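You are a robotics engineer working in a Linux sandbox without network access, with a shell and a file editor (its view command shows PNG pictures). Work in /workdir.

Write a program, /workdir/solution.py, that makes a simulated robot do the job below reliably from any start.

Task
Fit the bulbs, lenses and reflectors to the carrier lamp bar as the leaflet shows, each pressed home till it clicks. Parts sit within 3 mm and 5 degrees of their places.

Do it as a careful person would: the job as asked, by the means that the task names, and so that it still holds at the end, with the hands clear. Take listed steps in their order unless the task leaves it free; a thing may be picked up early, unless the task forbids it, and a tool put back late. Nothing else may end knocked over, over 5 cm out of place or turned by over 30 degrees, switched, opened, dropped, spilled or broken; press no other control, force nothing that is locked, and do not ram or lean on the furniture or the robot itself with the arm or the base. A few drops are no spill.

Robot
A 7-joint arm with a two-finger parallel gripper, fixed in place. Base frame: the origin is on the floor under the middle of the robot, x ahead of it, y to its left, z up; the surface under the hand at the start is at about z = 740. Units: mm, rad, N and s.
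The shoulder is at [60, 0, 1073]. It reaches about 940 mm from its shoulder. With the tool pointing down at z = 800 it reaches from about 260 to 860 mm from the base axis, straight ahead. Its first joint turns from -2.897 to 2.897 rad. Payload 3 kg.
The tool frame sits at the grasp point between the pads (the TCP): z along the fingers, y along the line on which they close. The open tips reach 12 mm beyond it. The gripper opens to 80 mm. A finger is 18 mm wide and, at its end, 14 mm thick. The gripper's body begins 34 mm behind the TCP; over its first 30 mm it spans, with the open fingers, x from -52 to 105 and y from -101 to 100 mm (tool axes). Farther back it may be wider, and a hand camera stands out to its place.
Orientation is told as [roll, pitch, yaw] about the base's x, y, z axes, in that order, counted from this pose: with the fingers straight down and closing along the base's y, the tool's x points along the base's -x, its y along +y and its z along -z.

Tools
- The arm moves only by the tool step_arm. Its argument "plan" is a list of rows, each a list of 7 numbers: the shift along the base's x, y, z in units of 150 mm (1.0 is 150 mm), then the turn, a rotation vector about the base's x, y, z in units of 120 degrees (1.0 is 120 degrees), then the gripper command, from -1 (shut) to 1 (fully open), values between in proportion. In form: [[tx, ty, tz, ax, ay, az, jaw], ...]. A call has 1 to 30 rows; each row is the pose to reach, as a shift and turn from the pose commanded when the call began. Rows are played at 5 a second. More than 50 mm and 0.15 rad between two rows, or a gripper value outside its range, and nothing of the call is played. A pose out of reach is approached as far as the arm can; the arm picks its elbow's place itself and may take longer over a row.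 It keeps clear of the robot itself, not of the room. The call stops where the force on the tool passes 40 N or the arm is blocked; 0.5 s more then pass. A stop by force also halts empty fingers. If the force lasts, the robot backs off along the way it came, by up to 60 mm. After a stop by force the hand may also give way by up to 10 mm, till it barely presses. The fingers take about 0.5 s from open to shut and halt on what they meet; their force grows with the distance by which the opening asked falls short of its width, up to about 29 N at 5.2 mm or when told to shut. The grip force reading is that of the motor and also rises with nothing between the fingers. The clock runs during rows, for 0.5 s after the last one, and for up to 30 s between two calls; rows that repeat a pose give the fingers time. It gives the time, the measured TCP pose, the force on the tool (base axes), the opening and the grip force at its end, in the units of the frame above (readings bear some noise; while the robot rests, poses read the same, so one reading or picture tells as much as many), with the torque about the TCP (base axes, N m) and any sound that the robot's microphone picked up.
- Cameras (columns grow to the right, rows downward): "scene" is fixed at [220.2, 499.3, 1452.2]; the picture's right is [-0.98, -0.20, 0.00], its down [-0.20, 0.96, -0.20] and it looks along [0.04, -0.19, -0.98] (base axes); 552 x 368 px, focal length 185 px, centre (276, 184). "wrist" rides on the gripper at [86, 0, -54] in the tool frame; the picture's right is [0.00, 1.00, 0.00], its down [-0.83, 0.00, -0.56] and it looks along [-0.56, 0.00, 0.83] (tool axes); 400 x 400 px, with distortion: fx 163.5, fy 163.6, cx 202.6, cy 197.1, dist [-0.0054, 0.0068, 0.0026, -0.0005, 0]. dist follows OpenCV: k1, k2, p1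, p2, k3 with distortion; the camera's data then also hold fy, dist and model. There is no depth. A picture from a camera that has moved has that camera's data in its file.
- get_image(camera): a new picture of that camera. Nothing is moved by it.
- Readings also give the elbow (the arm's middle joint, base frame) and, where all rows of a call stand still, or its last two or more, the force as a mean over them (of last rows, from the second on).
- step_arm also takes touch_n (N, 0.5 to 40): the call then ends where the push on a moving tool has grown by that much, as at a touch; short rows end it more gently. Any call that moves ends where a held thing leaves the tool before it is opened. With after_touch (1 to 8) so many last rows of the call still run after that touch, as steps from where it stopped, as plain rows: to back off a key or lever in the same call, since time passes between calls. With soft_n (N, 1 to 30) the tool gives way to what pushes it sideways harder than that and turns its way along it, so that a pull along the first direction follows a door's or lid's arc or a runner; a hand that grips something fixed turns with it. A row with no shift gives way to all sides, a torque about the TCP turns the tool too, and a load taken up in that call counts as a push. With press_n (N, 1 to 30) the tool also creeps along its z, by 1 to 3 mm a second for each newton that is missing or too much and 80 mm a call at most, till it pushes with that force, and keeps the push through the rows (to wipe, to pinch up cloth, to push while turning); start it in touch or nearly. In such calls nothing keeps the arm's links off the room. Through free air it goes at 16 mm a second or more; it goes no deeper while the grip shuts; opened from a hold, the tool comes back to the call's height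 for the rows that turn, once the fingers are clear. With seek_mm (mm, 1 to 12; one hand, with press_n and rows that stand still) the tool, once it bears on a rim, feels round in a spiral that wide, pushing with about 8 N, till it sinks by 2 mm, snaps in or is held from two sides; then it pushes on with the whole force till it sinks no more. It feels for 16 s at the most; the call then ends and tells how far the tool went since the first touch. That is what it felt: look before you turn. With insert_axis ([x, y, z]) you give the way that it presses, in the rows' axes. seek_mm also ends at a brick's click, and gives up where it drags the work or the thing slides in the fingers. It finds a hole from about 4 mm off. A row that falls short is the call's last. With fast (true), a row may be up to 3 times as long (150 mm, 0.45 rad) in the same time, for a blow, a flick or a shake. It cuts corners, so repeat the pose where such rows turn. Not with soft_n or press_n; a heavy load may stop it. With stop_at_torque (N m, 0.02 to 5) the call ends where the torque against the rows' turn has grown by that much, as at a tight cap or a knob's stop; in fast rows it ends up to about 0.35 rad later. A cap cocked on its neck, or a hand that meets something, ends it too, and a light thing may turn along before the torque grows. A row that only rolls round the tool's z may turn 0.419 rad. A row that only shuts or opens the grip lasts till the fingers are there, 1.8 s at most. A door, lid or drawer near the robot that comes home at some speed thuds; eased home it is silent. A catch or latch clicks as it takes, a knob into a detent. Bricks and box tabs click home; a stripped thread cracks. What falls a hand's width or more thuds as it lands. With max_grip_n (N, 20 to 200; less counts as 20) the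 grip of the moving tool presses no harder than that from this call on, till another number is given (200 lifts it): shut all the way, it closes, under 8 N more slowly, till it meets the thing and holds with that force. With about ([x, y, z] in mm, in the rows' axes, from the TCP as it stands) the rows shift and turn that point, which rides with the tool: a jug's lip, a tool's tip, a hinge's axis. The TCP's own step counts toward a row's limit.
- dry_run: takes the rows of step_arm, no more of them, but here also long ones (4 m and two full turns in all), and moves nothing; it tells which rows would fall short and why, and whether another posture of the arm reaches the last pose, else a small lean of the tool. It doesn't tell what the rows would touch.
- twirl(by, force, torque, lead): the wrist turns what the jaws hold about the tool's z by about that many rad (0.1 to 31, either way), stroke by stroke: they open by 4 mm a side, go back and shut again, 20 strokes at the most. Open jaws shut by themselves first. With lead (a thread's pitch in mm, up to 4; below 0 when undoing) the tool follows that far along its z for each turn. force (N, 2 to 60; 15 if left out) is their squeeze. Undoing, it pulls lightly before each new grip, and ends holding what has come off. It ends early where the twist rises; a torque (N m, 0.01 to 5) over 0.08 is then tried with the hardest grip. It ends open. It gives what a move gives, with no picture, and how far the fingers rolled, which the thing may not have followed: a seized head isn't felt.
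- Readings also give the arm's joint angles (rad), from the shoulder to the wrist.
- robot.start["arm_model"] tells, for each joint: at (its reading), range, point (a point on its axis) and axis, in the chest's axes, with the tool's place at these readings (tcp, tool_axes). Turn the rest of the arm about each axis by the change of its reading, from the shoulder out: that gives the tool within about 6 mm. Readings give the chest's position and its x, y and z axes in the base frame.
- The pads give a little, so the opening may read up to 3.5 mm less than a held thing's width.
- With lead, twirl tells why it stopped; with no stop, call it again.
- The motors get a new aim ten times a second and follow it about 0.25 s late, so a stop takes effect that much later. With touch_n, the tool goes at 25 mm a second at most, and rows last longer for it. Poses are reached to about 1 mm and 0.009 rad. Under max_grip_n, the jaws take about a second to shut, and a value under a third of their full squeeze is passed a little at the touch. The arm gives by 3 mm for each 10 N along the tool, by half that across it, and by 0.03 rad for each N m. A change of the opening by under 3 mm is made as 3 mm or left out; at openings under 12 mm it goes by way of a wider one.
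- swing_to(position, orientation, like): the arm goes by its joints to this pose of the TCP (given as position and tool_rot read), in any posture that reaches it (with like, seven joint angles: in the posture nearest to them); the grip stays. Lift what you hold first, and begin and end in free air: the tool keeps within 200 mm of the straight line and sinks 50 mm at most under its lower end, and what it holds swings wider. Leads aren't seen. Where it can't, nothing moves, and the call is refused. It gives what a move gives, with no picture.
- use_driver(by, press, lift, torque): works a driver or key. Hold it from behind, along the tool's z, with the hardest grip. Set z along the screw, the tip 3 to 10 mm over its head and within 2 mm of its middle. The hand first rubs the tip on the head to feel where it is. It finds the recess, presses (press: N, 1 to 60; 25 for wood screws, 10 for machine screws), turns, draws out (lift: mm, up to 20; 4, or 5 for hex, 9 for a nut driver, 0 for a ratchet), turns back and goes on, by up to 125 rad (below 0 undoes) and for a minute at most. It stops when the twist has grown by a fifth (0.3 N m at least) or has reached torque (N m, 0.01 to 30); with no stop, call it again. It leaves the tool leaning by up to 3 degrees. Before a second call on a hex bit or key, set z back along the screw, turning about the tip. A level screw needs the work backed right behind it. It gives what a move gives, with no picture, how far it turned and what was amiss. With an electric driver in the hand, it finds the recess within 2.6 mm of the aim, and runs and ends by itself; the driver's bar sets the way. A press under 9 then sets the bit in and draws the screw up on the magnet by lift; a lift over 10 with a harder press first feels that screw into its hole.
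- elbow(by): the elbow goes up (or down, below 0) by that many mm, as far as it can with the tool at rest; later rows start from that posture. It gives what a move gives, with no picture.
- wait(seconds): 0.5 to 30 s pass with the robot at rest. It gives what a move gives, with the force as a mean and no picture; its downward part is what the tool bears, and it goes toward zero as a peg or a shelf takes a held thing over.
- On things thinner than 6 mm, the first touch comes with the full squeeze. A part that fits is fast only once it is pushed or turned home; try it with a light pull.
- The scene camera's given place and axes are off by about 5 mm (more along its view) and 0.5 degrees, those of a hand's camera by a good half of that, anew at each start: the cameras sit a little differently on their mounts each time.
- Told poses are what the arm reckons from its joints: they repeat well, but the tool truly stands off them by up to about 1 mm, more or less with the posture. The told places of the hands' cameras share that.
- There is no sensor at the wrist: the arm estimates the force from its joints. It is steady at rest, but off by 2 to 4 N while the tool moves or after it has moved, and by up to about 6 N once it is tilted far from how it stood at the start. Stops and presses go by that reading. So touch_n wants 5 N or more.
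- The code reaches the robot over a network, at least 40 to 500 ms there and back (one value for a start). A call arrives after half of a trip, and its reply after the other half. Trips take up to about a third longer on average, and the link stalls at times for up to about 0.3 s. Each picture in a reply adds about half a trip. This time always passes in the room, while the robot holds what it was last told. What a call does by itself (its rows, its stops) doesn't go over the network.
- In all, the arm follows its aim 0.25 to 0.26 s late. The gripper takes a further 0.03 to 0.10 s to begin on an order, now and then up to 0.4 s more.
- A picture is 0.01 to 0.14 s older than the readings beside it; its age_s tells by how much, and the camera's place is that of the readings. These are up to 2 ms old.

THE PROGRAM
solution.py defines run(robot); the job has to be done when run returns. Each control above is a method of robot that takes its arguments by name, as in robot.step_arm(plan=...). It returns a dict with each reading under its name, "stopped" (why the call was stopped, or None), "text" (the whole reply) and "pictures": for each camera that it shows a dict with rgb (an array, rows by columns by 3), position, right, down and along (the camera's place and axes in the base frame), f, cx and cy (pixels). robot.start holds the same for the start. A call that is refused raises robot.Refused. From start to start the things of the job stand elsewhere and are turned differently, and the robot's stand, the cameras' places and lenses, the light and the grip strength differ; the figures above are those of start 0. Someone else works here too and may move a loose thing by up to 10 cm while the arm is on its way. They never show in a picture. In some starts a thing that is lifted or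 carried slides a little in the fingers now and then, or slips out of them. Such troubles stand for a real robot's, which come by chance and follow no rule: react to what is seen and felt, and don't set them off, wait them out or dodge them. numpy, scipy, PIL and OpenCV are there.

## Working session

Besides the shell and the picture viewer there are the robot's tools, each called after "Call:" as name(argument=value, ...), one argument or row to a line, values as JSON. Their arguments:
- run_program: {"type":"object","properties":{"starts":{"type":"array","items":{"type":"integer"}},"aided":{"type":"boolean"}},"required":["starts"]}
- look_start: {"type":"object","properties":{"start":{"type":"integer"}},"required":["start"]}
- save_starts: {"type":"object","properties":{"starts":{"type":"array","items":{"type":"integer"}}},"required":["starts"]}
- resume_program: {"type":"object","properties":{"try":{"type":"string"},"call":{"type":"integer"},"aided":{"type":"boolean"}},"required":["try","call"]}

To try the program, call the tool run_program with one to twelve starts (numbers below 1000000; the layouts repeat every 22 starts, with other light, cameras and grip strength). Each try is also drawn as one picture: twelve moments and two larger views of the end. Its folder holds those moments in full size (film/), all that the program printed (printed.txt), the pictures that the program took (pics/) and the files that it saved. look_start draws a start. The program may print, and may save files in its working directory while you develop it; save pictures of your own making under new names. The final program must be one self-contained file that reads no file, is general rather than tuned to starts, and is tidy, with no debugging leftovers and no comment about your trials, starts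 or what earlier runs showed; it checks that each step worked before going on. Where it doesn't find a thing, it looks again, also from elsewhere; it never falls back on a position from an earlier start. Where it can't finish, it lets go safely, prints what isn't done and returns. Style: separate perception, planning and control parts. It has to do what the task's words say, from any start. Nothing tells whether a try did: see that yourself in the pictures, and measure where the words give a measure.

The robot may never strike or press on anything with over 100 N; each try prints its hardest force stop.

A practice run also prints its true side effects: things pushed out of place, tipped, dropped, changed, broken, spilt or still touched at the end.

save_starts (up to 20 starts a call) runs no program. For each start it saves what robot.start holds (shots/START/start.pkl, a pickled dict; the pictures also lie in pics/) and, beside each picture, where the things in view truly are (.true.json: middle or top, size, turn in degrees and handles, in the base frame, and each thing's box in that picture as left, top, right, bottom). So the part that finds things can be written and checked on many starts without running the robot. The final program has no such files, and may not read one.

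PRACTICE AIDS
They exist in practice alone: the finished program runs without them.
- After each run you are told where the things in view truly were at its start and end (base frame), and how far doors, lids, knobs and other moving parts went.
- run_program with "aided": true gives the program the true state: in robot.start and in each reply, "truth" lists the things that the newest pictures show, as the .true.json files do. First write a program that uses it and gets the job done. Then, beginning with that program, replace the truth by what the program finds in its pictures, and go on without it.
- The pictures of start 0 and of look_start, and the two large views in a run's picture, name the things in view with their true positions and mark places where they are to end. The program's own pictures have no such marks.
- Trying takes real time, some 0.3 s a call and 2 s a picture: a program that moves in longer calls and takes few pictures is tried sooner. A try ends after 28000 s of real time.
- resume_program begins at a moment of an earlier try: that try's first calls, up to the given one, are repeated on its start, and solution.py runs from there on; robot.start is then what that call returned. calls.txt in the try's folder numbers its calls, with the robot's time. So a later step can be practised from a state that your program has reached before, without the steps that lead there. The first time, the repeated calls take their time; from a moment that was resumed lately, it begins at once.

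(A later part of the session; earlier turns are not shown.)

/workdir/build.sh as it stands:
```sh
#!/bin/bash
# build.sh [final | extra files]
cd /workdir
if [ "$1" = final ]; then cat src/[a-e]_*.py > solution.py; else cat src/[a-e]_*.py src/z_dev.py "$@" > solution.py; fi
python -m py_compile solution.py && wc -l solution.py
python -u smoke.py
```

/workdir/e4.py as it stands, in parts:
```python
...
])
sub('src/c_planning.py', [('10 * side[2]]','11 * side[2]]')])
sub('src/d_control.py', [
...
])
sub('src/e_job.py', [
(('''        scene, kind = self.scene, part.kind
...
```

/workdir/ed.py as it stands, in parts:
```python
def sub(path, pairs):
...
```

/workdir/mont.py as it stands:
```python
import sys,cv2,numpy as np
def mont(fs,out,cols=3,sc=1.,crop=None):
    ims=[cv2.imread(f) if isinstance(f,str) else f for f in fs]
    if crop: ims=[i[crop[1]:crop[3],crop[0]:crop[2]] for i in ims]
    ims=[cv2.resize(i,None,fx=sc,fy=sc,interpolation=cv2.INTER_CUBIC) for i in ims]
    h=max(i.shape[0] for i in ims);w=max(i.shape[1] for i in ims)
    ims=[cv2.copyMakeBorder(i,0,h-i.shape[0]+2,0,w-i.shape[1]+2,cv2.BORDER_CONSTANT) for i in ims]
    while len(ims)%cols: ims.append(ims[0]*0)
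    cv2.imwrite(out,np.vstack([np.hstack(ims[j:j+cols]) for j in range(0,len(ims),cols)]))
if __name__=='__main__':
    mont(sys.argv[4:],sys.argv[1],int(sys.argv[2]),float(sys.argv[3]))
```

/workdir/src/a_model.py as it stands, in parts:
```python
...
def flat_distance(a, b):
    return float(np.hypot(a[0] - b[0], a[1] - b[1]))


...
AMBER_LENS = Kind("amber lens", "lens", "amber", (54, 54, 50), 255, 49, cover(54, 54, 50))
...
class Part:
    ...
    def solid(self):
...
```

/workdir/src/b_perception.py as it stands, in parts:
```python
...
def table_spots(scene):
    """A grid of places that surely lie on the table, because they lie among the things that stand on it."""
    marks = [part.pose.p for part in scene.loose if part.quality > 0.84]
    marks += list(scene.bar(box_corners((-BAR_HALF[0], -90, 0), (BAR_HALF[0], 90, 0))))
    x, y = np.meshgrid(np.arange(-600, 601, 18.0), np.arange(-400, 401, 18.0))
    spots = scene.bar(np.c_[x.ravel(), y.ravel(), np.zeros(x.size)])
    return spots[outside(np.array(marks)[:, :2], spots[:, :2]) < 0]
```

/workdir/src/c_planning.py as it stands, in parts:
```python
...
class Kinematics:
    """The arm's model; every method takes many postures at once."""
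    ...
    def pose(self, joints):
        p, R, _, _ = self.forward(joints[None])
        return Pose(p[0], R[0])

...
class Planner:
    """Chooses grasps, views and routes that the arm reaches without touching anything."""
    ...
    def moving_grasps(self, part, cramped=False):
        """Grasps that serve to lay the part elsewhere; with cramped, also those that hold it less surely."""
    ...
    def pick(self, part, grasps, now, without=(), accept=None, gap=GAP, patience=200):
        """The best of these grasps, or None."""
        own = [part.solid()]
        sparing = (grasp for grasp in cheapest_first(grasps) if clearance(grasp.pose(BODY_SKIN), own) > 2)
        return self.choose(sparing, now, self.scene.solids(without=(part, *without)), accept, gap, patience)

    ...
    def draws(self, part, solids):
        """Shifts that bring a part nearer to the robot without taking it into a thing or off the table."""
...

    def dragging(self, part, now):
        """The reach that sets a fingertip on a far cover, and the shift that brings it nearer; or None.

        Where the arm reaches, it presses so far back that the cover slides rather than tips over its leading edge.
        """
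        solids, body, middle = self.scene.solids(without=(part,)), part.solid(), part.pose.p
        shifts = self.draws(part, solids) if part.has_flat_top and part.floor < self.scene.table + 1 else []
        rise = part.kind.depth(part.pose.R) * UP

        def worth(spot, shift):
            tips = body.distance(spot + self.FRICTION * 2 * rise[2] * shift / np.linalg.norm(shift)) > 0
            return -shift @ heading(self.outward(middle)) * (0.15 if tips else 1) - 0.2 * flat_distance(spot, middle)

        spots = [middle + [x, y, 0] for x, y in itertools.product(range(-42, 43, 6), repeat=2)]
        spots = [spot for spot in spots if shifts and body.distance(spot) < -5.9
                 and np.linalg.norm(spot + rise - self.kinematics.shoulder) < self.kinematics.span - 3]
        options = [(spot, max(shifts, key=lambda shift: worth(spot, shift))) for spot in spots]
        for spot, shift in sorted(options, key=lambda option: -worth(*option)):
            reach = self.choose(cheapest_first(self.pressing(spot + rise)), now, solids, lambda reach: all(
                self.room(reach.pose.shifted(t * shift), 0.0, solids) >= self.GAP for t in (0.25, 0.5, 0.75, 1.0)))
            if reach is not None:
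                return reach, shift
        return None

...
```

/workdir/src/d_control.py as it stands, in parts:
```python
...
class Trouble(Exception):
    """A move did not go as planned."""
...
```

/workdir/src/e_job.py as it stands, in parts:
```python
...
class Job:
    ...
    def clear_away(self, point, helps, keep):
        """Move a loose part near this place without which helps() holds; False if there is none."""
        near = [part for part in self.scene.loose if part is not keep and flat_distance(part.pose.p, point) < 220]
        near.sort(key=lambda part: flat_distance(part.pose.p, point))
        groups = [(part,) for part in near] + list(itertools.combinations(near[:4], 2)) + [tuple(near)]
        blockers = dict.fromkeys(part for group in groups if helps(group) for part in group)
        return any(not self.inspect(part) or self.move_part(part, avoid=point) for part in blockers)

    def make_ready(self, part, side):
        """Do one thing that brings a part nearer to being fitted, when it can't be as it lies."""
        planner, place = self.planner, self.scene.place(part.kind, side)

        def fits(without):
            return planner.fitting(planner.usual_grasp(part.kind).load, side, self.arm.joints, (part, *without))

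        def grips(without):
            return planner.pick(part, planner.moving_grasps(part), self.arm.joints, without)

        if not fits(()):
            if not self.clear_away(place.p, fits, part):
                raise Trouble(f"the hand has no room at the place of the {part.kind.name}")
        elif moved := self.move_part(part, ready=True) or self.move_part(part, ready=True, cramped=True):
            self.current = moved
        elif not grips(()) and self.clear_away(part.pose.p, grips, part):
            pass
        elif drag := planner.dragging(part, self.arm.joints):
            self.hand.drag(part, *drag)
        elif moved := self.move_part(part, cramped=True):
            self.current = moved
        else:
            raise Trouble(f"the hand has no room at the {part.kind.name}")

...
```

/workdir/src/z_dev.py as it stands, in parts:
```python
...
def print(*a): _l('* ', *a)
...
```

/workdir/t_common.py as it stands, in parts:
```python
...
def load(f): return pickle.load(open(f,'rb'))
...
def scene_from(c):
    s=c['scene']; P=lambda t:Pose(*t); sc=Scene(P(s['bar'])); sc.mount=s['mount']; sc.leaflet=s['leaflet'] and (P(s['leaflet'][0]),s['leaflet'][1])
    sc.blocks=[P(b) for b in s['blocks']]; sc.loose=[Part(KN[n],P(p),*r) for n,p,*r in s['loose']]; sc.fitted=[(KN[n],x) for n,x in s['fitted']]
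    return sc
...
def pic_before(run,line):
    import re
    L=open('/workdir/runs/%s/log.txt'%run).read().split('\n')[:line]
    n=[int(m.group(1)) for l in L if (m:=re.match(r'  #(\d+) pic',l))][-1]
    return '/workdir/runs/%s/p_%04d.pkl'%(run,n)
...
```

```bash
cd /workdir && cat t_common.py && cat > t_far2.py <<'E'
from t_common import *
st=pickle.load(open('shots/10/start.pkl','rb')); K=Kinematics(st); print(K.span, K.shoulder)
run,line='027_start120',137
c=load(pic_before(run,line)); sc=scene_from(c); pl=Planner(K,sc)
sc.spots=table_spots(scene_from(load(pic_before(run,53))))
for p in sc.loose: print(p.kind.name,p.pose.p.round(),round(np.degrees(p.pose.yaw)))
print('leaflet',sc.leaflet[0].p.round(),np.degrees(sc.leaflet[0].yaw),sc.leaflet[1]); print('blocks',sc.blocks)
part=max([p for p in sc.loose if p.kind is AMBER_LENS],key=lambda p:flat_distance(p.pose.p,[0,0])); part.doubt=0
now=np.array(c['joints'])
solids=sc.solids(without=(part,))
print('draws',[s.round() for s in pl.draws(part,solids)])
t=time.time(); r=pl.dragging(part,now); print('%.1fs'%(time.time()-t), r)
print('grips',pl.pick(part,pl.moving_grasps(part),now))
print('grips w/o',pl.pick(part,pl.moving_grasps(part),now,[p for p in sc.loose]))
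print(flat_distance(part.pose.p,K.shoulder))
E
export OMP_NUM_THREADS=1 OPENBLAS_NUM_THREADS=1; ./build.sh && python t_far2.py
```

```text
import glob,pickle,time,json,sys,numpy as np,cv2
for f in sorted(glob.glob('/workdir/src/[a-e]_*.py')): exec(compile(open(f).read(),f,'exec'))
from mont import mont
def load(f): return pickle.load(open(f,'rb'))
def view(f,m=None):
    c=load(f); v=View(c,Pose(c['p'],c['R']),c['width']); v.truth=c['truth']; v.f=f
    return v if m is None else v.mount(m)
DIRS=[d for d in sorted(glob.glob('/workdir/runs/01[01]_start*')) if glob.glob(d+'/p_*cal.pkl')]
KN={k.name:k for k in KINDS}
def scene_from(c):
    s=c['scene']; P=lambda t:Pose(*t); sc=Scene(P(s['bar'])); sc.mount=s['mount']; sc.leaflet=s['leaflet'] and (P(s['leaflet'][0]),s['leaflet'][1])
    sc.blocks=[P(b) for b in s['blocks']]; sc.loose=[Part(KN[n],P(p),*r) for n,p,*r in s['loose']]; sc.fitted=[(KN[n],x) for n,x in s['fitted']]
    return sc
def pics(run): return sorted(glob.glob('/workdir/runs/%s/p_*.pkl'%run))
def pic_before(run,line):
    import re
    L=open('/workdir/runs/%s/log.txt'%run).read().split('\n')[:line]
    n=[int(m.group(1)) for l in L if (m:=re.match(r'  #(\d+) pic',l))][-1]
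    return '/workdir/runs/%s/p_%04d.pkl'%(run,n)
def vs(f):
    c=load(f); sc=scene_from(c); return view(f,sc.mount),sc
def overlay(v,sc=None,parts=()):
    im=np.clip(v.rgb[...,::-1],0,255).astype(np.uint8).copy()
    for p in list(parts)+(sc.loose if sc else []):
        if (v.camera.local(p.pose.p)[2]>20):
            h=cv2.convexHull(v.project(p.pose(p.kind.shell)).astype(np.float32)); cv2.polylines(im,[(h*16).astype(np.int32)],True,(0,255,0),1,cv2.LINE_AA,4)
    cv2.putText(im,v.f.split('/')[-2][4:]+' '+v.f[-8:-4],(2,12),0,.45,(255,255,0))
    return im
2215 solution.py
smoke ok: swing_to
954.8610797883438 [6.0100e+01 1.0000e-01 1.0732e+03]
small bulb [ 753. -135.  747.] -145
red lens [ 477. -201.  765.] 104
large bulb [ 491. -108.  749.] 34
large bulb [770.  23. 749.] 108
red lens [532. 224. 765.] 92
amber lens [704. 302. 765.] 143
amber bulb [607.  -6. 749.] 7
reflector [486.  30. 746.] 0
reflector [ 644. -458.  746.] 0
amber lens [ 862. -271.  765.] 161
amber bulb [ 801. -300.  749.] -92
small bulb [767. 192. 747.] 61
leaflet [812.  -9. 740.] -90.52608246189584 213.0
blocks [Pose(p=array([ 5.53056812e+02, -3.67330444e-01,  7.46999964e+02]), R=array([[-0.00117033,  0.99999932,  0.        ],
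       [-0.99999932, -0.00117033, -0.        ],
       [-0.        ,  0.        ,  1.        ]])), Pose(p=array([ 552.82274578, -200.36719348,  746.99996379]), R=array([[-0.00117033,  0.99999932,  0.        ],
       [-0.99999932, -0.00117033, -0.        ],
       [-0.        ,  0.        ,  1.        ]]))]
draws []
0.0s None
grips None
grips w/o None
846.0449725434836
```

View /workdir/runs/027_start120/film.png

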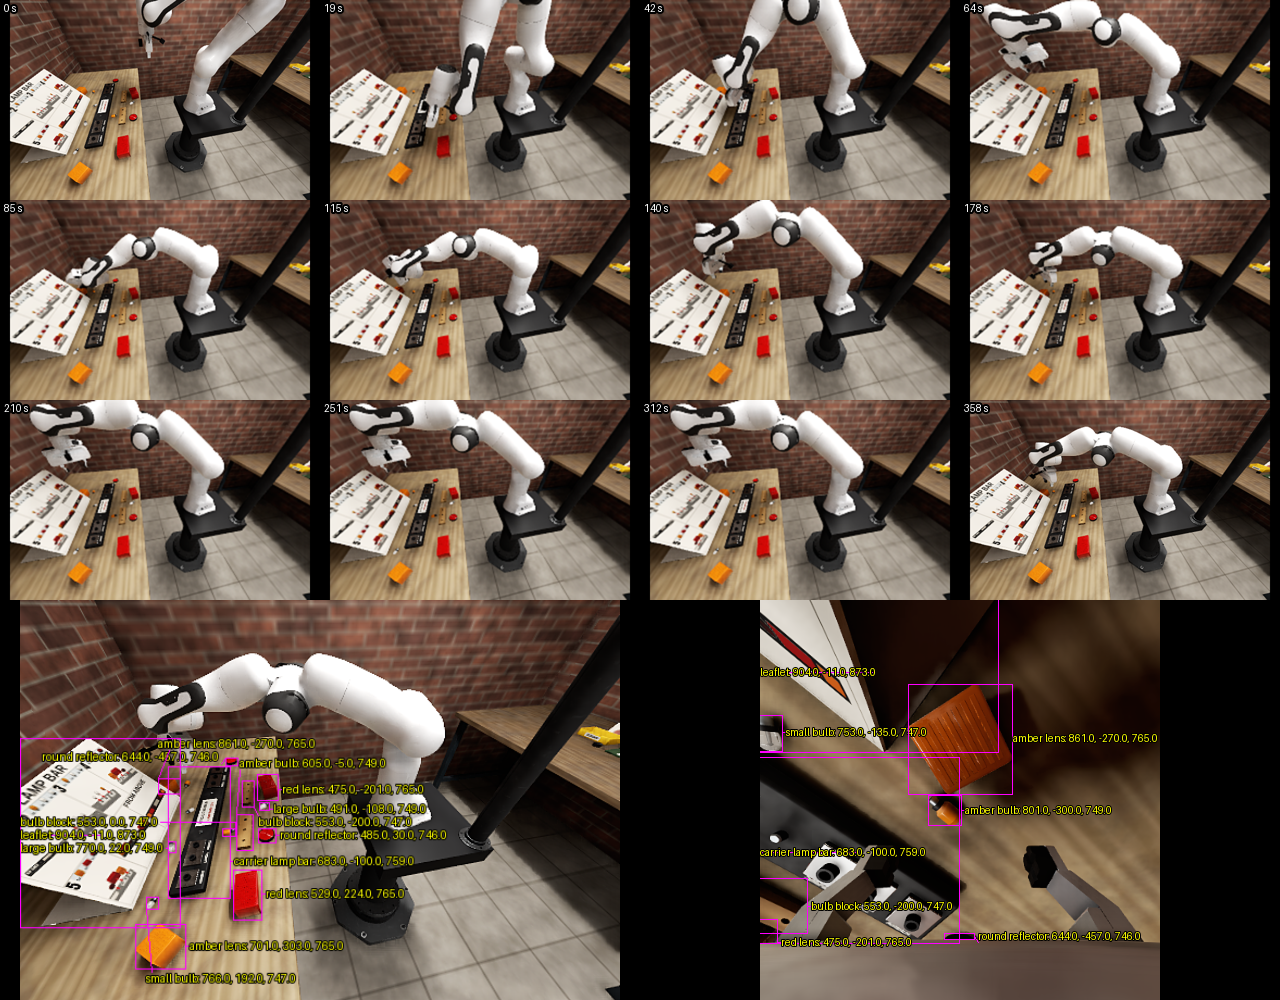

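```bash
cd /workdir && python - <<'E'
from ed import sub
sub('src/c_planning.py',[
("def dragging(self, part, now):","def dragging(self, part, now, without=()):"),
("solids, body, middle = self.scene.solids(without=(part,)), part.solid(), part.pose.p","solids, body, middle = self.scene.solids(without=(part, *without)), part.solid(), part.pose.p"),
])
sub('src/e_job.py',[
("""        if not fits(()):
            if not self.clear_away""","""        def drags(without):
            return planner.dragging(part, self.arm.joints, without)

        if not fits(()):
            if not self.clear_away"""),
("elif drag := planner.dragging(part, self.arm.joints):","elif drag := drags(()):"),
("""            self.current = moved
        else:
            raise Trouble(f"the hand has no room at the {part.kind.name}")""","""            self.current = moved
        elif not self.clear_away(part.pose.p, drags, part):
            raise Trouble(f"the hand has no room at the {part.kind.name}")"""),
])
E
cat >> t_far2.py <<'E'
b=[p for p in sc.loose if p.kind.name=='amber bulb' and p.pose.p[0]>790]
t=time.time(); r=pl.dragging(part,now,b); print('%.1fs'%(time.time()-t), r and r[1])
t=time.time(); print('bulb grasp',pl.pick(b[0],pl.moving_grasps(b[0]),now) is not None, time.time()-t)
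E
export OMP_NUM_THREADS=1 OPENBLAS_NUM_THREADS=1; ./build.sh && python t_far2.py | tail -3; cat t_sim.py; cat src/d_control.py
```

```text
2218 solution.py
smoke ok: swing_to
846.0449725434836
0.4s [-69.98180838  -1.59577419  -0.        ]
bulb grasp True 0.3694908618927002
# kinematic harness with perfect perception: t_sim.py seeds...
from t_common import *
from lay import things
from multiprocessing import Pool
import io,contextlib
LEAF=load('/workdir/leaf.pkl')
SLIP=float(sys.argv[2]) if len(sys.argv)>2 else 0
def layout(i,rng):
    T=[]
    for j in (i%22,i%22+22):
        if j<40:
            for t in things(j):
                if not any(t['name']==u['name'] and flat_distance(t['centre'],u['centre'])<5 for u in T): T.append(t)
    b=[t for t in T if 'carrier' in t['name']][0]; sc=Scene(flat_pose(*b['centre'][:2],740,deg(b['yaw'])))
    fr=sc.bar if sc.bar.R[:,1]@sc.bar.p>0 else Pose(sc.bar.p,sc.bar.R@about_z(np.pi))
    L=[t for t in T if 'leaflet' in t['name']]
    if L:
        P=flat_pose(*L[0]['centre'][:2],740,fr.yaw+wrap(deg(L[0]['yaw'])-fr.yaw,np.pi)); sc.leaflet=P@flat_pose(0,-92,0,0),211.
    else: sc.leaflet=fr@flat_pose(rng.uniform(-100,100),rng.uniform(130,180),0,rng.uniform(-.15,.15)),211.
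    sc.blocks=[flat_pose(*t['centre'][:2],747,deg(t['yaw'])) for t in T if 'block' in t['name']]
    for t in T:
        for k in KINDS:
            if k.name in t['name'] and sum(p.kind is k for p in sc.loose)<2: sc.loose.append(Part(k,flat_pose(*t['centre'][:2],740+k.size[2]/2,rng.uniform(0,7) if k.family=='bulb' else deg(t['yaw'])),.9,1))
    if i%22 in LEAF: sc.leaflet=flat_pose(*LEAF[i%22][:2],740,deg(LEAF[i%22][2])),213.
    while min(sc.leaflet_solids()[0].distance(p.pose.p)-p.kind.size[0]/2 for p in sc.loose)<10: sc.leaflet=sc.leaflet[0]@flat_pose(0,10,0,0),211.
    for k in KINDS:
        while sum(p.kind is k for p in sc.loose)<2:
            p=Part(k,fr@flat_pose(rng.uniform(-300,300),rng.uniform(-200,100),k.size[2]/2,rng.uniform(0,7)),.9,1)
            if fits(sc,fr,p,8): sc.loose.append(p)
    return sc,fr
def fits(sc,fr,p,m):
    h=np.array(p.kind.size)/2; u,v,_=fr.local(p.pose.p)
    return clearance(p.pose(box_skin(-h,h,5)),sc.solids((p,)))>m and v>-225 and abs(u)<540 and flat_distance(p.pose.p,[0,0])<max(860,getattr(p,'r0',0))
def one(seed):
    rng=np.random.default_rng(seed); st=load('shots/0/start.pkl'); out=[]; t0=time.time()
    class R: start=st
    job=Job(R); sc,fr=layout(seed,rng); job.scene=sc; pl=job.planner=Planner(job.kinematics,sc); hand=job.hand=Hand(job.arm,pl); arm=job.arm
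    sc.spots=table_spots(sc); vmin=fr.local(sc.spots)[:,1].min()
    def travel(r):
        if pl.route(arm.joints,r.posture,arm.opening,hand.load) is None: out.append('NOROUTE'); pickle.dump((sc,arm.joints,r,arm.opening,hand.load),open('/tmp/nr%d.pkl'%seed,'wb'))
        arm.joints=r.posture; arm.pose=r.hover
    def take(p,g):
        travel(g); arm.opening=g.opening
        if seed>=22 and rng.random()<.2:
            old=p.pose; p.r0=flat_distance(old.p,[0,0])
            for _ in range(50):
                p.pose=Pose(old.p+rng.uniform(40,100)*heading(rng.uniform(0,7)),about_z(rng.uniform(-.5,.5))@old.R)
                if fits(sc,fr,p,2): out.append('~'); raise Trouble('moved')
            p.pose=old
        if SLIP and p.kind in COVERS and not p.upset and not getattr(job,'slips',0)>1 and rng.random()<SLIP:
            old=p.pose; p.r0=flat_distance(old.p,[0,0]); job.slips=getattr(job,'slips',0)+1
            for _ in range(100):
                lie=about_z(rng.uniform(0,7))@CUBE_TURNS[rng.integers(24)]
                if p.kind is REFLECTOR and abs(lie[2,2])<.5: continue
                xy=old.p+rng.uniform(0,100)*heading(rng.uniform(0,7))
                p.pose=Pose(np.array([*xy[:2],740+p.kind.depth(lie)]),lie)
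                if fits(sc,fr,p,2): p.upset=p.kind.turns_needed(lie)>0; p.doubt=60; out.append('S%d'%p.kind.turns_needed(lie)); raise Trouble('moved')
            p.pose=old
        hand.load=g.load; sc.loose.remove(p); arm.opening=arm.width=g.load.width
    def lay(r):
        travel(r); P=r.pose@hand.load.pose; p=Part(hand.load.kind,Pose(P.p+[*rng.normal(0,1,2),0],about_z(rng.normal(0,.03))@P.R),.9,1); p.upset=p.kind.family!='bulb' and p.kind.turns_needed(P.R)>0; sc.loose.append(p); hand.load=None; out.append('m'+p.kind.name[0]+p.kind.family[0]); return p
    def look(r): travel(r); arm.opening=80; return True
    def drag(p,r,s): travel(r); p.pose=p.pose.shifted(s); p.doubt=60; out.append('drag')
    def inspect(p):
        if p.doubt:
            V=list(pl.views_round(p.pose.p,130+p.kind.size[0],arm.joints)); out.append('v%d'%len(V))
            for r in V: look(r)
            if not job.look_down_on(p.pose.p,150+p.kind.size[0]): out.append('NOTOP')
            p.doubt=0
        if p.upset: return True
        if not job.look_down_on(p.pose.p): out.append('NOVIEW')
        return True
    def check_bar():
        job.station=job.station or pl.view_at(fr.p,fr.yaw+np.pi/2,deg(26),340,arm.joints); look(job.station)
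    hand.travel=travel; hand.take=take; hand.lay=lay; hand.look=look; hand.drag=drag; hand.insert=lambda s:out.append('|'); hand.let_go=lambda x:setattr(hand,'load',None); hand.rise=lambda:None; arm.jaws=lambda x:None
    job.inspect=inspect; job.check_bar=check_bar; job.confirm=lambda k,s:check_bar(); job.search=lambda k:None; job.survey=check_bar
    buf=io.StringIO()
    try:
        with contextlib.redirect_stdout(buf): job.work()
    except Trouble as e:
        out.append('FAIL %s'%e); p=job.current; out.append('at %s r%.0f'%(fr.local(p.pose.p).round(),flat_distance(p.pose.p,[0,0]))); pickle.dump((sc,p,arm.joints),open('/tmp/fail%d.pkl'%seed,'wb'))
    msg=sorted({l for l in buf.getvalue().split('\n') if l and 'moved' not in l})
    return '%d v%.0f st%.1f %s %s %.0fs'%(seed,vmin,job.station.cost,''.join(o if len(o)<2 else ' '+o for o in out),msg or '',time.time()-t0)
if __name__=='__main__':
    for s in Pool(2).imap(one,eval(sys.argv[1])): print(s,flush=True)


# ======================================================================================
# Control
# ======================================================================================

class Trouble(Exception):
    """A move did not go as planned."""


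class Arm:
    """The robot's calls and its latest readings."""

    def __init__(self, robot):
        self.robot = robot
        self.opening = 80.0     # as asked
        self.clicks = 0
        self._read(robot.start)

    def _read(self, reply):
        facing = Rotation.from_euler("xyz", reply["tool_rot"]).as_matrix() @ FINGERS_DOWN
        self.pose = Pose(np.array(reply["position"], float), facing)
        self.joints = np.array(reply["joint angles"], float)
        self.force = np.array(reply["wrist_force"], float)
        self.width = float(reply["gripper_width"])
        self.stopped = reply.get("stopped")
        self.leant = "leant on" in reply.get("text", "")
        self.clicks += any(sound in str(reply.get("heard", "")) for sound in ("snap", "click"))
        return reply

    def shift(self, vector, rotation=np.zeros(3), step=30.0, rest=0, **options):
        """Move along a straight line, with rest rows at its end."""
        count = max(1, int(np.ceil(max(np.linalg.norm(vector) / step, np.linalg.norm(rotation) / 0.12))))
        stride = np.r_[np.asarray(vector) / 150, np.asarray(rotation) / deg(120)] / count
        jaw = float(np.clip(self.opening / 40 - 1, -1, 1))
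        while count > 0:
            rows = [[*(k * stride).tolist(), jaw] for k in range(1, min(count, 30 - rest) + 1)]
            count -= len(rows)
            self._read(self.robot.step_arm(plan=rows + rows[-1:] * (rest if count == 0 else 0), **options))
            if self.stopped:
                return

    def line(self, goal, **options):
        """Go straight to a pose; as the move is reckoned from the readings, it also trims a remaining error."""
        self.shift(goal.p - self.pose.p, turn_of(goal.R @ self.pose.R.T), **options)

    def swing(self, pose, posture):
        """Go by the joints; False if the robot refuses."""
        angles = Rotation.from_matrix(pose.R @ FINGERS_DOWN).as_euler("xyz")
        try:
            reply = self.robot.swing_to(position=pose.p.tolist(), orientation=angles.tolist(), like=posture.tolist())
        except self.robot.Refused:
            return False
        self._read(reply)
        return True

    def jaws(self, opening):
        if opening != self.opening:
            self.opening = opening
            self.shift(np.zeros(3), rest=1)

    def picture(self):
        self._read(self.robot.wait(seconds=0.5))
        return View(self.robot.get_image(camera="wrist")["pictures"]["wrist"], self.pose, self.width)


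class Hand:
    """Guarded moves and skills; each checks its outcome and raises Trouble if that is wrong."""

    FIRM = 34.0     # the hardest push on a part, N
    GIVE = 0.45     # how far the arm gives, mm per N
    EARLY = 0.8     # how far over a surface a light touch of the upright fingertips ends

    def __init__(self, arm, planner):
        self.arm, self.planner, self.scene = arm, planner, planner.scene
        self.load = None

    # ---- Moving about ----

    def check_load(self):
        """Make sure that the part is still held; else it is taken to lie somewhere under the hand."""
        if self.load is not None and not self.load.fills(self.arm.width):
            kind, spot, self.load = self.load.kind, self.arm.pose(self.load.pose.p), None
            self.scene.loose.append(Part(kind, self.scene.upright(kind, spot), doubt=FALLEN))
            raise Trouble(f"the {kind.name} has slipped out of the fingers")

    def travel(self, reach):
        """Swing to the hover pose of a reach."""
        arm, kinematics = self.arm, self.planner.kinematics
        route = self.planner.route(arm.joints, reach.posture, max(arm.width, arm.opening), self.load)
        if route is None:
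            raise Trouble("no free way for the arm")
        for posture in route:
            if not arm.swing(kinematics.pose(posture), posture):
                for between in np.linspace(arm.joints, posture, 5)[1:]:
                    if not arm.swing(kinematics.pose(between), between):
                        arm.line(kinematics.pose(between))
                    if arm.stopped:
                        break
            self.check_load()
            if arm.stopped or np.linalg.norm(arm.pose.p - kinematics.pose(posture).p) > 15:
                raise Trouble("the arm was held up on its way")

    def lower(self, goal, step=5.0, touch=7.0):
        """Go down to a pose until something bears the hand; gives the height that is left."""
        for _ in range(5):
            height = self.arm.pose.p[2]
            self.arm.line(goal, step=step, touch_n=touch)
            self.check_load()
            if self.arm.leant:
                self.planner.arm_gap += 12
                raise Trouble("the arm has touched something")
            if not self.arm.stopped or height - self.arm.pose.p[2] < 0.5:
                break
        return float(self.arm.pose.p[2] - goal.p[2])

    def feel_down(self, pose, beyond, touch=5.0):
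        """Creep down to a pose and a little beyond it; gives the height over the pose at which that ended."""
        return self.lower(pose.shifted(-beyond * UP), step=1.0, touch=touch) - beyond

    def lower_freely(self, goal):
        """Go down to a pose that should be clear, and settle there."""
        if self.lower(goal) > 2.5 or np.linalg.norm(self.arm.pose.p - goal.p) > 6:
            raise Trouble("the hand met something on its way down")
        self.settle(goal)

    def settle(self, goal):
        for _ in range(2):
            if np.linalg.norm(self.arm.pose.p - goal.p) > 0.6:
                self.arm.line(goal, rest=1)

    def rise(self):
        """Go straight up until the hand is free to travel."""
        skin = self.planner.hand_skin(self.arm.width, self.load)
        rise = self.planner.hover_over(self.arm.pose, skin).p - self.arm.pose.p
        if rise[2] > 2:
            self.arm.shift(rise + 2 * UP, step=14.0)
        self.check_load()

    def look(self, reach):
        self.travel(reach)
        self.arm.jaws(80.0)
        return self.arm.picture().mount(self.scene.mount)

    # ---- Taking and laying down ----

    def approach(self, reach, part=None):
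        """Go to the hover pose and set the fingers; a part is looked at once more, as it may have been moved."""
        self.travel(reach)
        self.arm.jaws(reach.opening)
        if part is not None and not part.upset and has_moved(self.arm.picture().mount(self.scene.mount), part):
            raise Trouble(f"the {part.kind.name} is not where it was")

    def take(self, part, grasp):
        """Grip a part and lift it."""
        arm, goal = self.arm, grasp.pose
        self.approach(grasp, part)
        part.doubt = NUDGED
        way_up = UP - goal.R[2, 1] * goal.R[:, 1]   # between the pads
        if abs(goal.R[2, 1]) > 0.05:
            self.lower_freely(goal.shifted((5 + 0.7 * part.kind.size[1]) * way_up))
        self.lower_freely(goal.shifted(4 * way_up))
        gap = goal.p[2] - finger_depth(goal.R, grasp.opening) - part.floor
        if gap < 3.5:
            # The fingertips come close to the surface, so they feel for its true height first.
            goal = goal.shifted(np.clip(self.feel_down(goal.shifted(-gap * UP), 4.0), -3, 3) * UP)
        self.settle(goal)
        arm.jaws(0.0)
        if not grasp.load.fills(arm.width):
            raise Trouble(f"the {part.kind.name} is not between the fingers")
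        self.load = replace(grasp.load, pose=grasp.load.pose.shifted((goal.p - arm.pose.p) @ arm.pose.R * [1, 0, 1]))
        self.scene.loose.remove(part)
        self.rise()

    def let_go(self, play):
        """Open the fingers by this much and go up."""
        self.arm.jaws(min(80.0, max(self.load.width, self.arm.width) + play))
        self.load = None
        self.rise()

    def lay(self, reach):
        """Lay the held part on the table; gives it as it should lie there."""
        self.travel(reach)
        self.lower(reach.pose.shifted(8 * UP))
        if self.feel_down(reach.pose, 10.0) < -8.5:
            raise Trouble("no table was felt under the part")
        part = Part(self.load.kind, reach.pose @ self.load.pose)
        self.scene.loose.append(part)
        self.let_go(Planner.RELEASE)
        return part

    def touch(self, reach):
        """Set the shut fingertips on the surface under them; gives how much higher than expected it is."""
        self.lower(reach.pose.shifted(10 * UP))
        height = self.feel_down(reach.pose, 8.0)
        if abs(height) > 6.5:
            raise Trouble("the fingertips did not find the surface where it was seen")
        return height

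    def drag(self, part, reach, shift):
        """Press lightly on a cover and draw it over the table."""
        self.approach(reach, part)
        part.doubt = NUDGED
        self.touch(reach)
        self.arm.shift(-7.0 * self.GIVE * UP)
        self.arm.shift(shift, step=5.0, touch_n=20.0)
        part.pose = part.pose.shifted((self.arm.pose.p - reach.pose.p) * [1, 1, 0])
        self.rise()

    # ---- Fitting ----

    def seek(self, width):
        """Feel round for the way in; True once the part has sunk or is held from the sides."""
        self.arm.shift(np.zeros(3), rest=2, press_n=14.0, seek_mm=width, insert_axis=[0.0, 0.0, -1.0])
        self.check_load()
        return "sank" in (self.arm.stopped or "")

    def push(self):
        """Push down, harder step by step, until it clicks or the push is firm; then take the push back."""
        arm, clicks = self.arm, self.arm.clicks
        idle, aim = arm.force[2], arm.pose.p[2]
        for _ in range(16):
            missing = self.FIRM - (arm.force[2] - idle)
            if arm.clicks > clicks or missing < 2:
                break
            step = min(2.2, missing * self.GIVE)
            arm.shift(-step * UP, rest=1)
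            aim = arm.pose.p[2] if arm.stopped else aim - step
        arm.shift(max(0.0, arm.pose.p[2] - aim - 1.0) * UP, rest=1)

    def insert(self, seat):
        """Set the held part on its place and press it home till it clicks."""
        arm, clicks = self.arm, self.arm.clicks
        self.lower(seat.shifted(18 * UP))
        self.settle(seat.shifted(18 * UP))
        entered = self.feel_down(seat, 4.0, touch=9.0) < 4.0 or arm.clicks > clicks or self.seek(4.0) or self.seek(7.0)
        if entered and arm.clicks == clicks:
            self.push()
        if arm.clicks == clicks:
            raise Trouble(f"the {self.load.kind.name} did not click, {arm.pose.p[2] - seat.p[2]:.1f} mm over its seat")
```

```bash
cd /workdir && export OMP_NUM_THREADS=1 OPENBLAS_NUM_THREADS=1; (timeout 560 python t_sim.py 'range(44)' 0.3 > sim_a.txt 2>&1; cut -c1-200 sim_a.txt)
```

```text
0 v-202 st0.0  mab|| msb| mab| mlb| msb| mal|||| S1 v4 mrl v4||  10s
1 v-266 st0.0 | mlb| msb| mab|| msb| S2 v4 mal v4 mal v4 S1 v4 mal v4||||| mrr|  12s
2 v-292 st0.0  mab| mlb| msb| mab|| msb|||||||  7s
3 v-184 st2.0  mab| mlb| msb|| mlb| msb||| mrr| S1 v4 mal v4 S2 v4 mal v4 mal v4| drag v3||  16s
4 v-202 st0.0  mab| mlb|| mab|| msb|||| S0 v4| S1 v4 mrl v4||  10s
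5 v-184 st0.0  mab| mlb|| mab| mlb| msb||| S2 v4 mrr v4 mrr v4| S1 v4 mal v4 mal v4|| mrr|  16s
6 v-184 st0.0  mab| mlb| msb|| mlb|| S0 v4|| mrr||| S0 v4|  9s
7 v-184 st0.0  mab| mlb| msb| mab| mlb| msb||||| S2 v4 mrl v4 mrl v4| S0 v4|  15s
8 v-184 st0.0  mab| mlb| msb| mab| mlb|| S1 v4 mal v4|| S0 v4||||  11s
9 v-184 st0.0  mab| mlb| msb| mab| mlb| msb||| S0 v4 S2 v4||| mrr v4 mrr v4|  14s
10 v-202 st0.0  mab| mlb| msb| mab| mlb| msb|||| drag v2 S1 v3 mal v4 mal v4|||  17s
11 v-184 st0.0  mab| mlb| msb| mab|| msb| S1 v4 mal v4 S1 v4 mal v4 mal v4||||| mrr|  12s
12 v-202 st0.0  mab| mlb| msb| mab| mlb|| S1 v4 mal v4 mal v4| S0 v4||| mrl||  15s
13 v-202 st0.0  mab| mlb| msb| mab| mlb|| S2 v4 mal v4 mal v4 mal v4 S1 v4 mal v4|||| drag v2 drag v4| mrr|  21s
14 v-202 st0.0 | mlb| msb|| mlb||| S1 v4 mrl v4| mrr| mal S1 v4 mal v4|||  12s
15 v-202 st0.0  mab|| msb| mab|| msb|||||||  7s
16 v-202 st0.0  mab| mlb| msb| mab| mlb|| S1 v4 mal v4|| S0 v4||||  10s
17 v-194 st0.0  mab| mlb|| mab| mlb| msb|||||| mrr|  10s
18 v-212 st0.0 | mlb| msb|| mlb| msb| S1 v4 mal v4| mrl| S0 v4||||  11s
19 v-184 st0.0  mab| mlb| msb|| mlb|| S1 v4 mal v4|| S0 v3 mrr||| mrr|  12s
20 v-202 st0.0  mab| mlb| msb| mab| mlb| msb| S1 v4 mal v4||| S1 v4 mal v4|||  13s
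21 v-202 st0.0  mab| mlb| msb| mab| mlb| msb||| S0 v4|| S2 v4 mrl v4 mrl v4||  14s
22 v-202 st0.0  mab| mlb| msb| mab| mlb| msb~| mal||||||  9s
23 v-266 st0.0 | mlb| msb| mab|| msb|| S2 v4~| S0 v4|| mrl v4 mrl v4| mrr|  11s
24 v-292 st0.0  mab|||~||| S1 v4 mal v4 S1 v4~||| mal v4~|||  9s
25 v-184 st2.0  mab|~~ mlb~~| msb| mab| mlb|~ msb||~| mrr S2 v4 mrr v4 mrr v4|~| drag v3 S1 v3 mrl v4 mrl v4||  25s
26 v-202 st0.0  mab| mlb| msb| mab|| msb| S2 v4 mal v4 mal v4||| S1 v4 mal v4|~||  13s
27 v-184 st0.0  mab| mlb|| mab| mlb~~~ mlb~~~~ mlb| msb|| S2 v4 mrl v4 mrl v4|||| mrr~ S0 v4|  21s
28 v-184 st0.0 | mlb| msb~ msb|| mlb|~| S1 v4 mal v4||~||| mrr S0 v4|  11s
29 v-184 st0.0  mab| mlb~ mlb| msb| mab| mlb| msb| S1 v4 mal v4||~~||||  16s
30 v-184 st0.0  mab| mlb| msb~|~ mab~| mlb~ mlb||||||||  11s
31 v-184 st0.0  mab| mlb~| msb| mab| mlb| msb~~|||||||  11s
32 v-202 st0.0  mab| mlb~~~ mlb| msb| mab| mlb| msb| S1 v4 mal v4~ mal v4~ mal v4||| drag v2 mal| S2 v4 mrl v4 mrl v4||  24s
33 v-184 st0.0  mab|~ mlb||~ mab|| msb||||~~|| mrr S2 v4 drag v4 drag v4~ drag v4~ drag v4~ mrr v4 mrr v4|  56s
34 v-202 st0.0  mab~~|~~| msb| mab| mlb| msb| S1 v3 mal v4 mal v4 S1 v4 mal v4|||| mrl||  20s
35 v-202 st0.0  mab|~ mlb| msb||~~ mlb||~~ S1 v4 S1 v4 mal v4||| mal v4 mal v4| drag v2 drag v4| mrr|  20s
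36 v-202 st0.0 ~~| mlb| msb~~ msb|| mlb|||~ S2 v4~|~~~ S2 v4 mrr v4~ mrr v4| mal| mrl v4~ mrl v4| mrr~|  18s
37 v-202 st0.0 ~~ mab| mlb|~ msb~ msb|~ mab|| msb|~ S1 v4|~| S0 v4| mal v4|~~||  17s
38 v-202 st0.0  mab| mlb| msb~| mab|~|~~|~|~~| mrr~ S2 v4 S0 v4~ mrr v4 mrr v4||||  16s
39 v-194 st0.0 ~ mab| mlb~ mlb|~~| mab| mlb|||~~|||| S2 v4 drag v4~ drag v4 drag v4 drag v4 drag v4 drag v4 drag v4 drag v4 mrr v4 mrr v4~|  99s
40 v-212 st0.0  mab|| msb| mab| mlb| msb||~~||||~ S2 v4 mrr v4 mrr v4 S0 v4|  14s
41 v-184 st0.0  mab| mlb|~~|~ mab| mlb~ mlb| msb|~ mal~~| S2 v4 mrl v4 mrl v4| S0 v3 mrr||| mrr~|  16s
42 v-202 st0.0  mab| mlb| msb~ msb| mab| mlb| msb~ msb~ msb| S2 v4 mal v4 mal v4|~ S1 v4||| mrl v4||  16s
43 v-202 st0.0  mab| mlb| msb| mab~~| mlb|~~~ msb|~||~ mrr||||  20s
```

```bash
cd /workdir && cat src/a_model.py
```

```text
"""Fit the bulbs, lenses and reflectors to the carrier lamp bar.

The file has five parts: geometry and models, perception, planning, control and the job.
Units are mm, rad and N; places are in the robot's base frame unless a name says otherwise.
"""
import itertools
from dataclasses import dataclass, field, replace

import cv2
import numpy as np
from scipy.ndimage import map_coordinates
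from scipy.spatial.transform import Rotation

# ======================================================================================
# Geometry and models
# ======================================================================================

UP = np.array([0.0, 0.0, 1.0])
FINGERS_DOWN = np.diag([-1.0, 1.0, -1.0])
CUBE_TURNS = Rotation.create_group("O").as_matrix().round()
TABLE_GUESS = 740.0
deg = np.radians


def turn(vector):
    return Rotation.from_rotvec(vector).as_matrix()


def turn_of(matrix):
    return Rotation.from_matrix(matrix).as_rotvec()


def about_x(angle):
    return turn([angle, 0.0, 0.0])


def about_y(angle):
    return turn([0.0, angle, 0.0])


def about_z(angle):
    return turn([0.0, 0.0, angle])


def heading(angle):
    return np.array([np.cos(angle), np.sin(angle), 0.0])


def bearing(vector):
    return float(np.arctan2(vector[1], vector[0]))


def wrap(angle, period=2 * np.pi):
    return (angle + period / 2) % period - period / 2


def ramp(value, low, high):
    return np.clip((value - low) / (high - low), 0.0, 1.0)


def flat_distance(a, b):
    return float(np.hypot(a[0] - b[0], a[1] - b[1]))


def hand_axes(yaw, pitch=0.0, roll=0.0):
    """Tool axes; a positive pitch lifts the camera and points the fingers against the yaw."""
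    return about_z(yaw) @ about_x(roll) @ about_y(pitch) @ FINGERS_DOWN


@dataclass(frozen=True, eq=False)
class Pose:
    p: np.ndarray
    R: np.ndarray

    def __call__(self, points):
        return np.asarray(points, float) @ self.R.T + self.p

    def __matmul__(self, other):
        return Pose(self(other.p), self.R @ other.R)

    def inverse(self):
        return Pose(-self.R.T @ self.p, self.R.T)

    def local(self, points):
        return (np.asarray(points, float) - self.p) @ self.R

    def shifted(self, vector):
        return Pose(self.p + vector, self.R)

    @property
    def yaw(self):
        return bearing(self.R[:, 0])


def flat_pose(x, y, z, yaw):
    return Pose(np.array([x, y, z], float), about_z(yaw))


def box_corners(low, high):
    return np.array(list(itertools.product(*zip(low, high))), float)


def ring(radius, count=16):
    angles = np.arange(count) * 2 * np.pi / count
    return radius * np.c_[np.cos(angles), np.sin(angles)]


def lathe(profile, axis):
    """Corners of a body of revolution, from (place along the axis, radius) pairs."""
    return np.vstack([np.insert(ring(radius), axis, at, axis=1) for at, radius in profile])


def cover(length, width, height, edge=2.0):
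    """Corners of a lens: a box with bevelled upper and upright edges."""
    x, y, z = length / 2, width / 2, height / 2
    return np.vstack([box_corners((-x, edge - y, -z), (x, y - edge, z - edge)),
                      box_corners((edge - x, -y, -z), (x - edge, y, z - edge)),
                      box_corners((edge - x, edge - y, z), (x - edge, y - edge, z))])


@dataclass(frozen=True, eq=False)
class Kind:
    """A kind of part. Its frame lies in its middle; a bulb's x runs from stem to glass."""
    name: str
    family: str
    colour: str
    size: tuple
    station: float          # distance of its place from the middle of the bar
    seat: float             # height of its middle over the table, once fitted
    shell: np.ndarray       # corners of the coloured piece
    cap: tuple = ()         # corners of the dark or metal pieces

    def depth(self, facing):
        """How far its lowest point lies under its middle, when it is turned like this."""
        if self.family == "reflector":
            return float(-(REFLECTOR_BODY @ facing[2]).min())
        return float(abs(facing[2]) @ self.size / 2)

    def lies(self):
        """The ways in which a cover may rest on the table, each turned so that the pads can close on it along y."""
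        if self.family == "reflector":
            return [about_y(deg(tip)) @ about_z(deg(spin)) for tip in range(0, 360, 90) for spin in range(0, 360, 15)]
        return [R for R in CUBE_TURNS if abs(R[1]) @ self.size < 80]

    def turns_needed(self, facing):
        """How many quarter turns by the hand bring it upright, from the face on which it would settle."""
        axis = abs(facing[2]).argmax()
        if axis == 2:
            return 0 if facing[2, 2] > 0 else 2
        return 1 if self.size[1 - axis] < 80 else 2


def bulb(name, colour, length, width, station):
    tip, radius = -length / 2, width / 2
    glass = lathe([(tip + 13, 6), (tip + 13 + 0.35 * radius, radius), (-tip - 0.65 * radius, radius),
                   (-tip - 0.15 * radius, 0.6 * radius), (-tip, 0.2 * radius)], 0)
    cap = lathe([(tip + 8, 6.5), (tip + 13, 6.5)], 0), lathe([(tip, 4), (tip + 8, 4.3)], 0)
    return Kind(name, "bulb", colour, (length, width, width), station, 30 + length / 2, glass, cap)


AMBER_BULB = bulb("amber bulb", "amber", 38, 19, 255)
LARGE_BULB = bulb("large bulb", "white", 38, 19, 196)
SMALL_BULB = bulb("small bulb", "white", 30, 14, 152)
AMBER_LENS = Kind("amber lens", "lens", "amber", (54, 54, 50), 255, 49, cover(54, 54, 50))
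RED_LENS = Kind("red lens", "lens", "red", (92, 54, 50), 174, 49, cover(92, 54, 50))
REFLECTOR = Kind("reflector", "reflector", "red", (52, 52, 12), 96, 30, lathe([(4.5, 24), (6, 20)], 2))
REFLECTOR_BODY = lathe([(-6, 26), (4.5, 26), (6, 20)], 2)
BULBS = (AMBER_BULB, LARGE_BULB, SMALL_BULB)
COVERS = (AMBER_LENS, RED_LENS, REFLECTOR)
KINDS = BULBS + COVERS

# The leaflet's steps: bulbs on the left, bulbs on the right, covers on the left, covers on the right.
STEPS = [(kind, side) for group in (BULBS, COVERS) for side in (-1, 1) for kind in group]

# The bar's frame lies on the table under its middle: x from left to right, y away from its lettering.
BAR_HALF = (290.0, 42.0)
BAR_TOP, PLATE_TOP, SOCKET_TOP = 24.0, 30.0, 38.0
PRINT_RISE = 0.5            # the edges that show lie this much over those heights
LABEL_HALF = (65.26, 25.2)
PLATES = ((232.4, 278.0), (132.3, 215.8))
PLATE_HALF_WIDTH = 23.2
SOCKET_RADIUS = 8.5
BULB_GRIP = 55.8            # the least height at which a fitted bulb is held, for the fingers to clear its socket
BLOCK_SIZE, BLOCK_PITCH = (136.0, 40.0, 14.0), 44.0
LEAFLET_HALF_WIDTH, LEAFLET_HEIGHT, LEAFLET_LEAN, LEAFLET_DEPTH = 210.0, 265.0, 134.0, 193.0

# The hand in the tool frame.
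CAMERA_AT = np.array([86.0, 0.0, -54.0])
CAMERA_ALONG = np.array([-0.5625, 0.0, 0.8268])
FINGER_TIP, FINGER_HALF_WIDTH = 11.5, 9.0
BODY_BOXES = (((-24, -102, -100), (24, 102, -34)), ((-32, -50, -100), (32, 50, -42)),
              ((-53, -30, -88), (-24, 30, -46)), ((32, -20, -100), (66, 20, -72)),
              ((66, -24, -92), (96, 24, -49)), ((96, -24, -92), (106, 24, -58)))

# Balls that enclose the wrist: (distance behind the TCP, radius).
WRIST_BALLS = ((130, 50), (180, 55), (240, 58))
# Balls that enclose the forearm, which bulges to one side: (back from the wrist, out along its bending axis, radius).
FOREARM_BALLS = ((0, 0, 64), (0, 45, 60), (0, 85, 62), (70, 80, 56), (140, 65, 56), (200, 35, 64), (260, 0, 68),
                 (330, 0, 80))


def finger_boxes(opening):
    """Boxes (low, high) that enclose both fingers, in the tool frame."""
    gap = opening / 2
    pieces = ((0, 14.5, -5, FINGER_TIP), (8, 19, -11, -5), (10, 23, -16, -11), (10, 27, -34, -16))
    return [((-9, min(s * (gap + a), s * (gap + b)), z0), (9, max(s * (gap + a), s * (gap + b)), z1))
            for s in (-1, 1) for a, b, z0, z1 in pieces]


class Solid:
    """A convex body: the places that lie behind all of its faces."""

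    def __init__(self, pose, normals, offsets, radius):
        self.normals = np.asarray(normals, float) @ pose.R.T
        self.offsets = np.asarray(offsets, float) + self.normals @ pose.p
        self.middle, self.radius = pose.p, radius

    @classmethod
    def box(cls, pose, half):
        return cls(pose, np.vstack([np.eye(3), -np.eye(3)]), np.tile(half, 2), float(np.linalg.norm(half)))

    def distance(self, points):
        """At most the true distance, and below 0 inside."""
        return (points @ self.normals.T - self.offsets).max(-1)


NUDGED, FALLEN = 60.0, 230.0    # how far a part may stray


@dataclass(eq=False)
class Part:
    kind: Kind
    pose: Pose
    quality: float = 0.0    # how well the model matches the picture, 0 to 1
    detail: float = 0.0     # pixels per mm of that picture
    failures: int = 0       # how often handling it went wrong
    upset: bool = False     # it is tipped over, leans or lies on something
    doubt: float = 0.0      # after a fall or a push it may lie in any way, and this far off its pose

    @property
    def merit(self):
        return self.quality + 0.25 * min(self.detail, 1.2)

    @property
    def floor(self):
        """The height of what it lies on."""
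        return float(self.pose.p[2] - self.kind.depth(self.pose.R))

    @property
    def has_flat_top(self):
        """Whether it is a cover with a closed, flat face on top."""
        up = self.pose.R[2]
        if self.kind.family == "lens":
            return abs(up).max() > 0.99 and up[2] > -0.5
        return self.kind.family == "reflector" and abs(up[2]) > 0.99

    def solid(self):
        half = np.array(self.kind.size) / 2
        if self.doubt:
            return Solid.box(Pose(self.pose.p, np.eye(3)), half.max() + np.array([8, 8, 30]))
        if self.kind.family != "reflector":
            return Solid.box(self.pose, half)
        normals = np.vstack([np.c_[ring(1.0, 12), np.zeros(12)], UP, -UP])
        return Solid(self.pose, normals, [half[0]] * 12 + [half[2]] * 2, half[0] + 2)


class Scene:
    """What is known of the table and the things on it."""

    def __init__(self, bar):
        self.bar = bar
        self.mount = np.zeros(6)    # mounting error of the hand's camera
        self.leaflet = None         # (pose at the middle of its front edge, half width)
        self.blocks = []
        self.loose = []
        self.fitted = []            # (kind, side) of the places that are filled
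        self.spots = None           # places on the table where a part may be laid

    @property
    def table(self):
        return float(self.bar.p[2])

    def place(self, kind, side, bar=None):
        """The pose in which a part sits on the bar."""
        upright = about_y(-np.pi / 2) if kind.family == "bulb" else np.eye(3)
        return (bar or self.bar) @ Pose(np.array([side * kind.station, 0.0, kind.seat]), upright)

    def upright(self, kind, spot):
        """A pose in which a part stands on the table at this spot."""
        return flat_pose(*spot[:2], self.table + kind.size[2] / 2, 0.0)

    def bar_solids(self):
        def block(x, half_x, half_y, top):
            return Solid.box(self.bar @ flat_pose(x, 0, top / 2, 0), (half_x, half_y, top / 2))
        solids = [block(0, *BAR_HALF, BAR_TOP)]
        for side in (-1, 1):
            solids += [block(side * 205, 73, PLATE_HALF_WIDTH, PLATE_TOP), block(side * 204, 60, 8.5, SOCKET_TOP),
                       block(side * REFLECTOR.station, 4.5, 4.5, 31.5)]
        return solids

    def fitted_solids(self, bar=None):
        return [Part(kind, self.place(kind, side, bar)).solid() for kind, side in self.fitted]

    def upset_solids(self):
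        return [part.solid() for part in self.loose if part.upset]

    def leaflet_solids(self):
        if self.leaflet is None:
            return []
        pose, half = self.leaflet
        front = np.array([0, -LEAFLET_HEIGHT, LEAFLET_LEAN]) / np.hypot(LEAFLET_HEIGHT, LEAFLET_LEAN)
        return [Solid(pose, [front, (1, 0, 0), (-1, 0, 0), (0, 1, 0), UP, -UP],
                      [0, half, half, LEAFLET_DEPTH, LEAFLET_HEIGHT, 0], half + 180)]

    def block_solids(self):
        return [Solid.box(pose, np.array(BLOCK_SIZE) / 2) for pose in self.blocks]

    def solids(self, without=()):
        loose = [part.solid() for part in self.loose if part not in without]
        return self.bar_solids() + self.fitted_solids() + self.leaflet_solids() + self.block_solids() + loose
```

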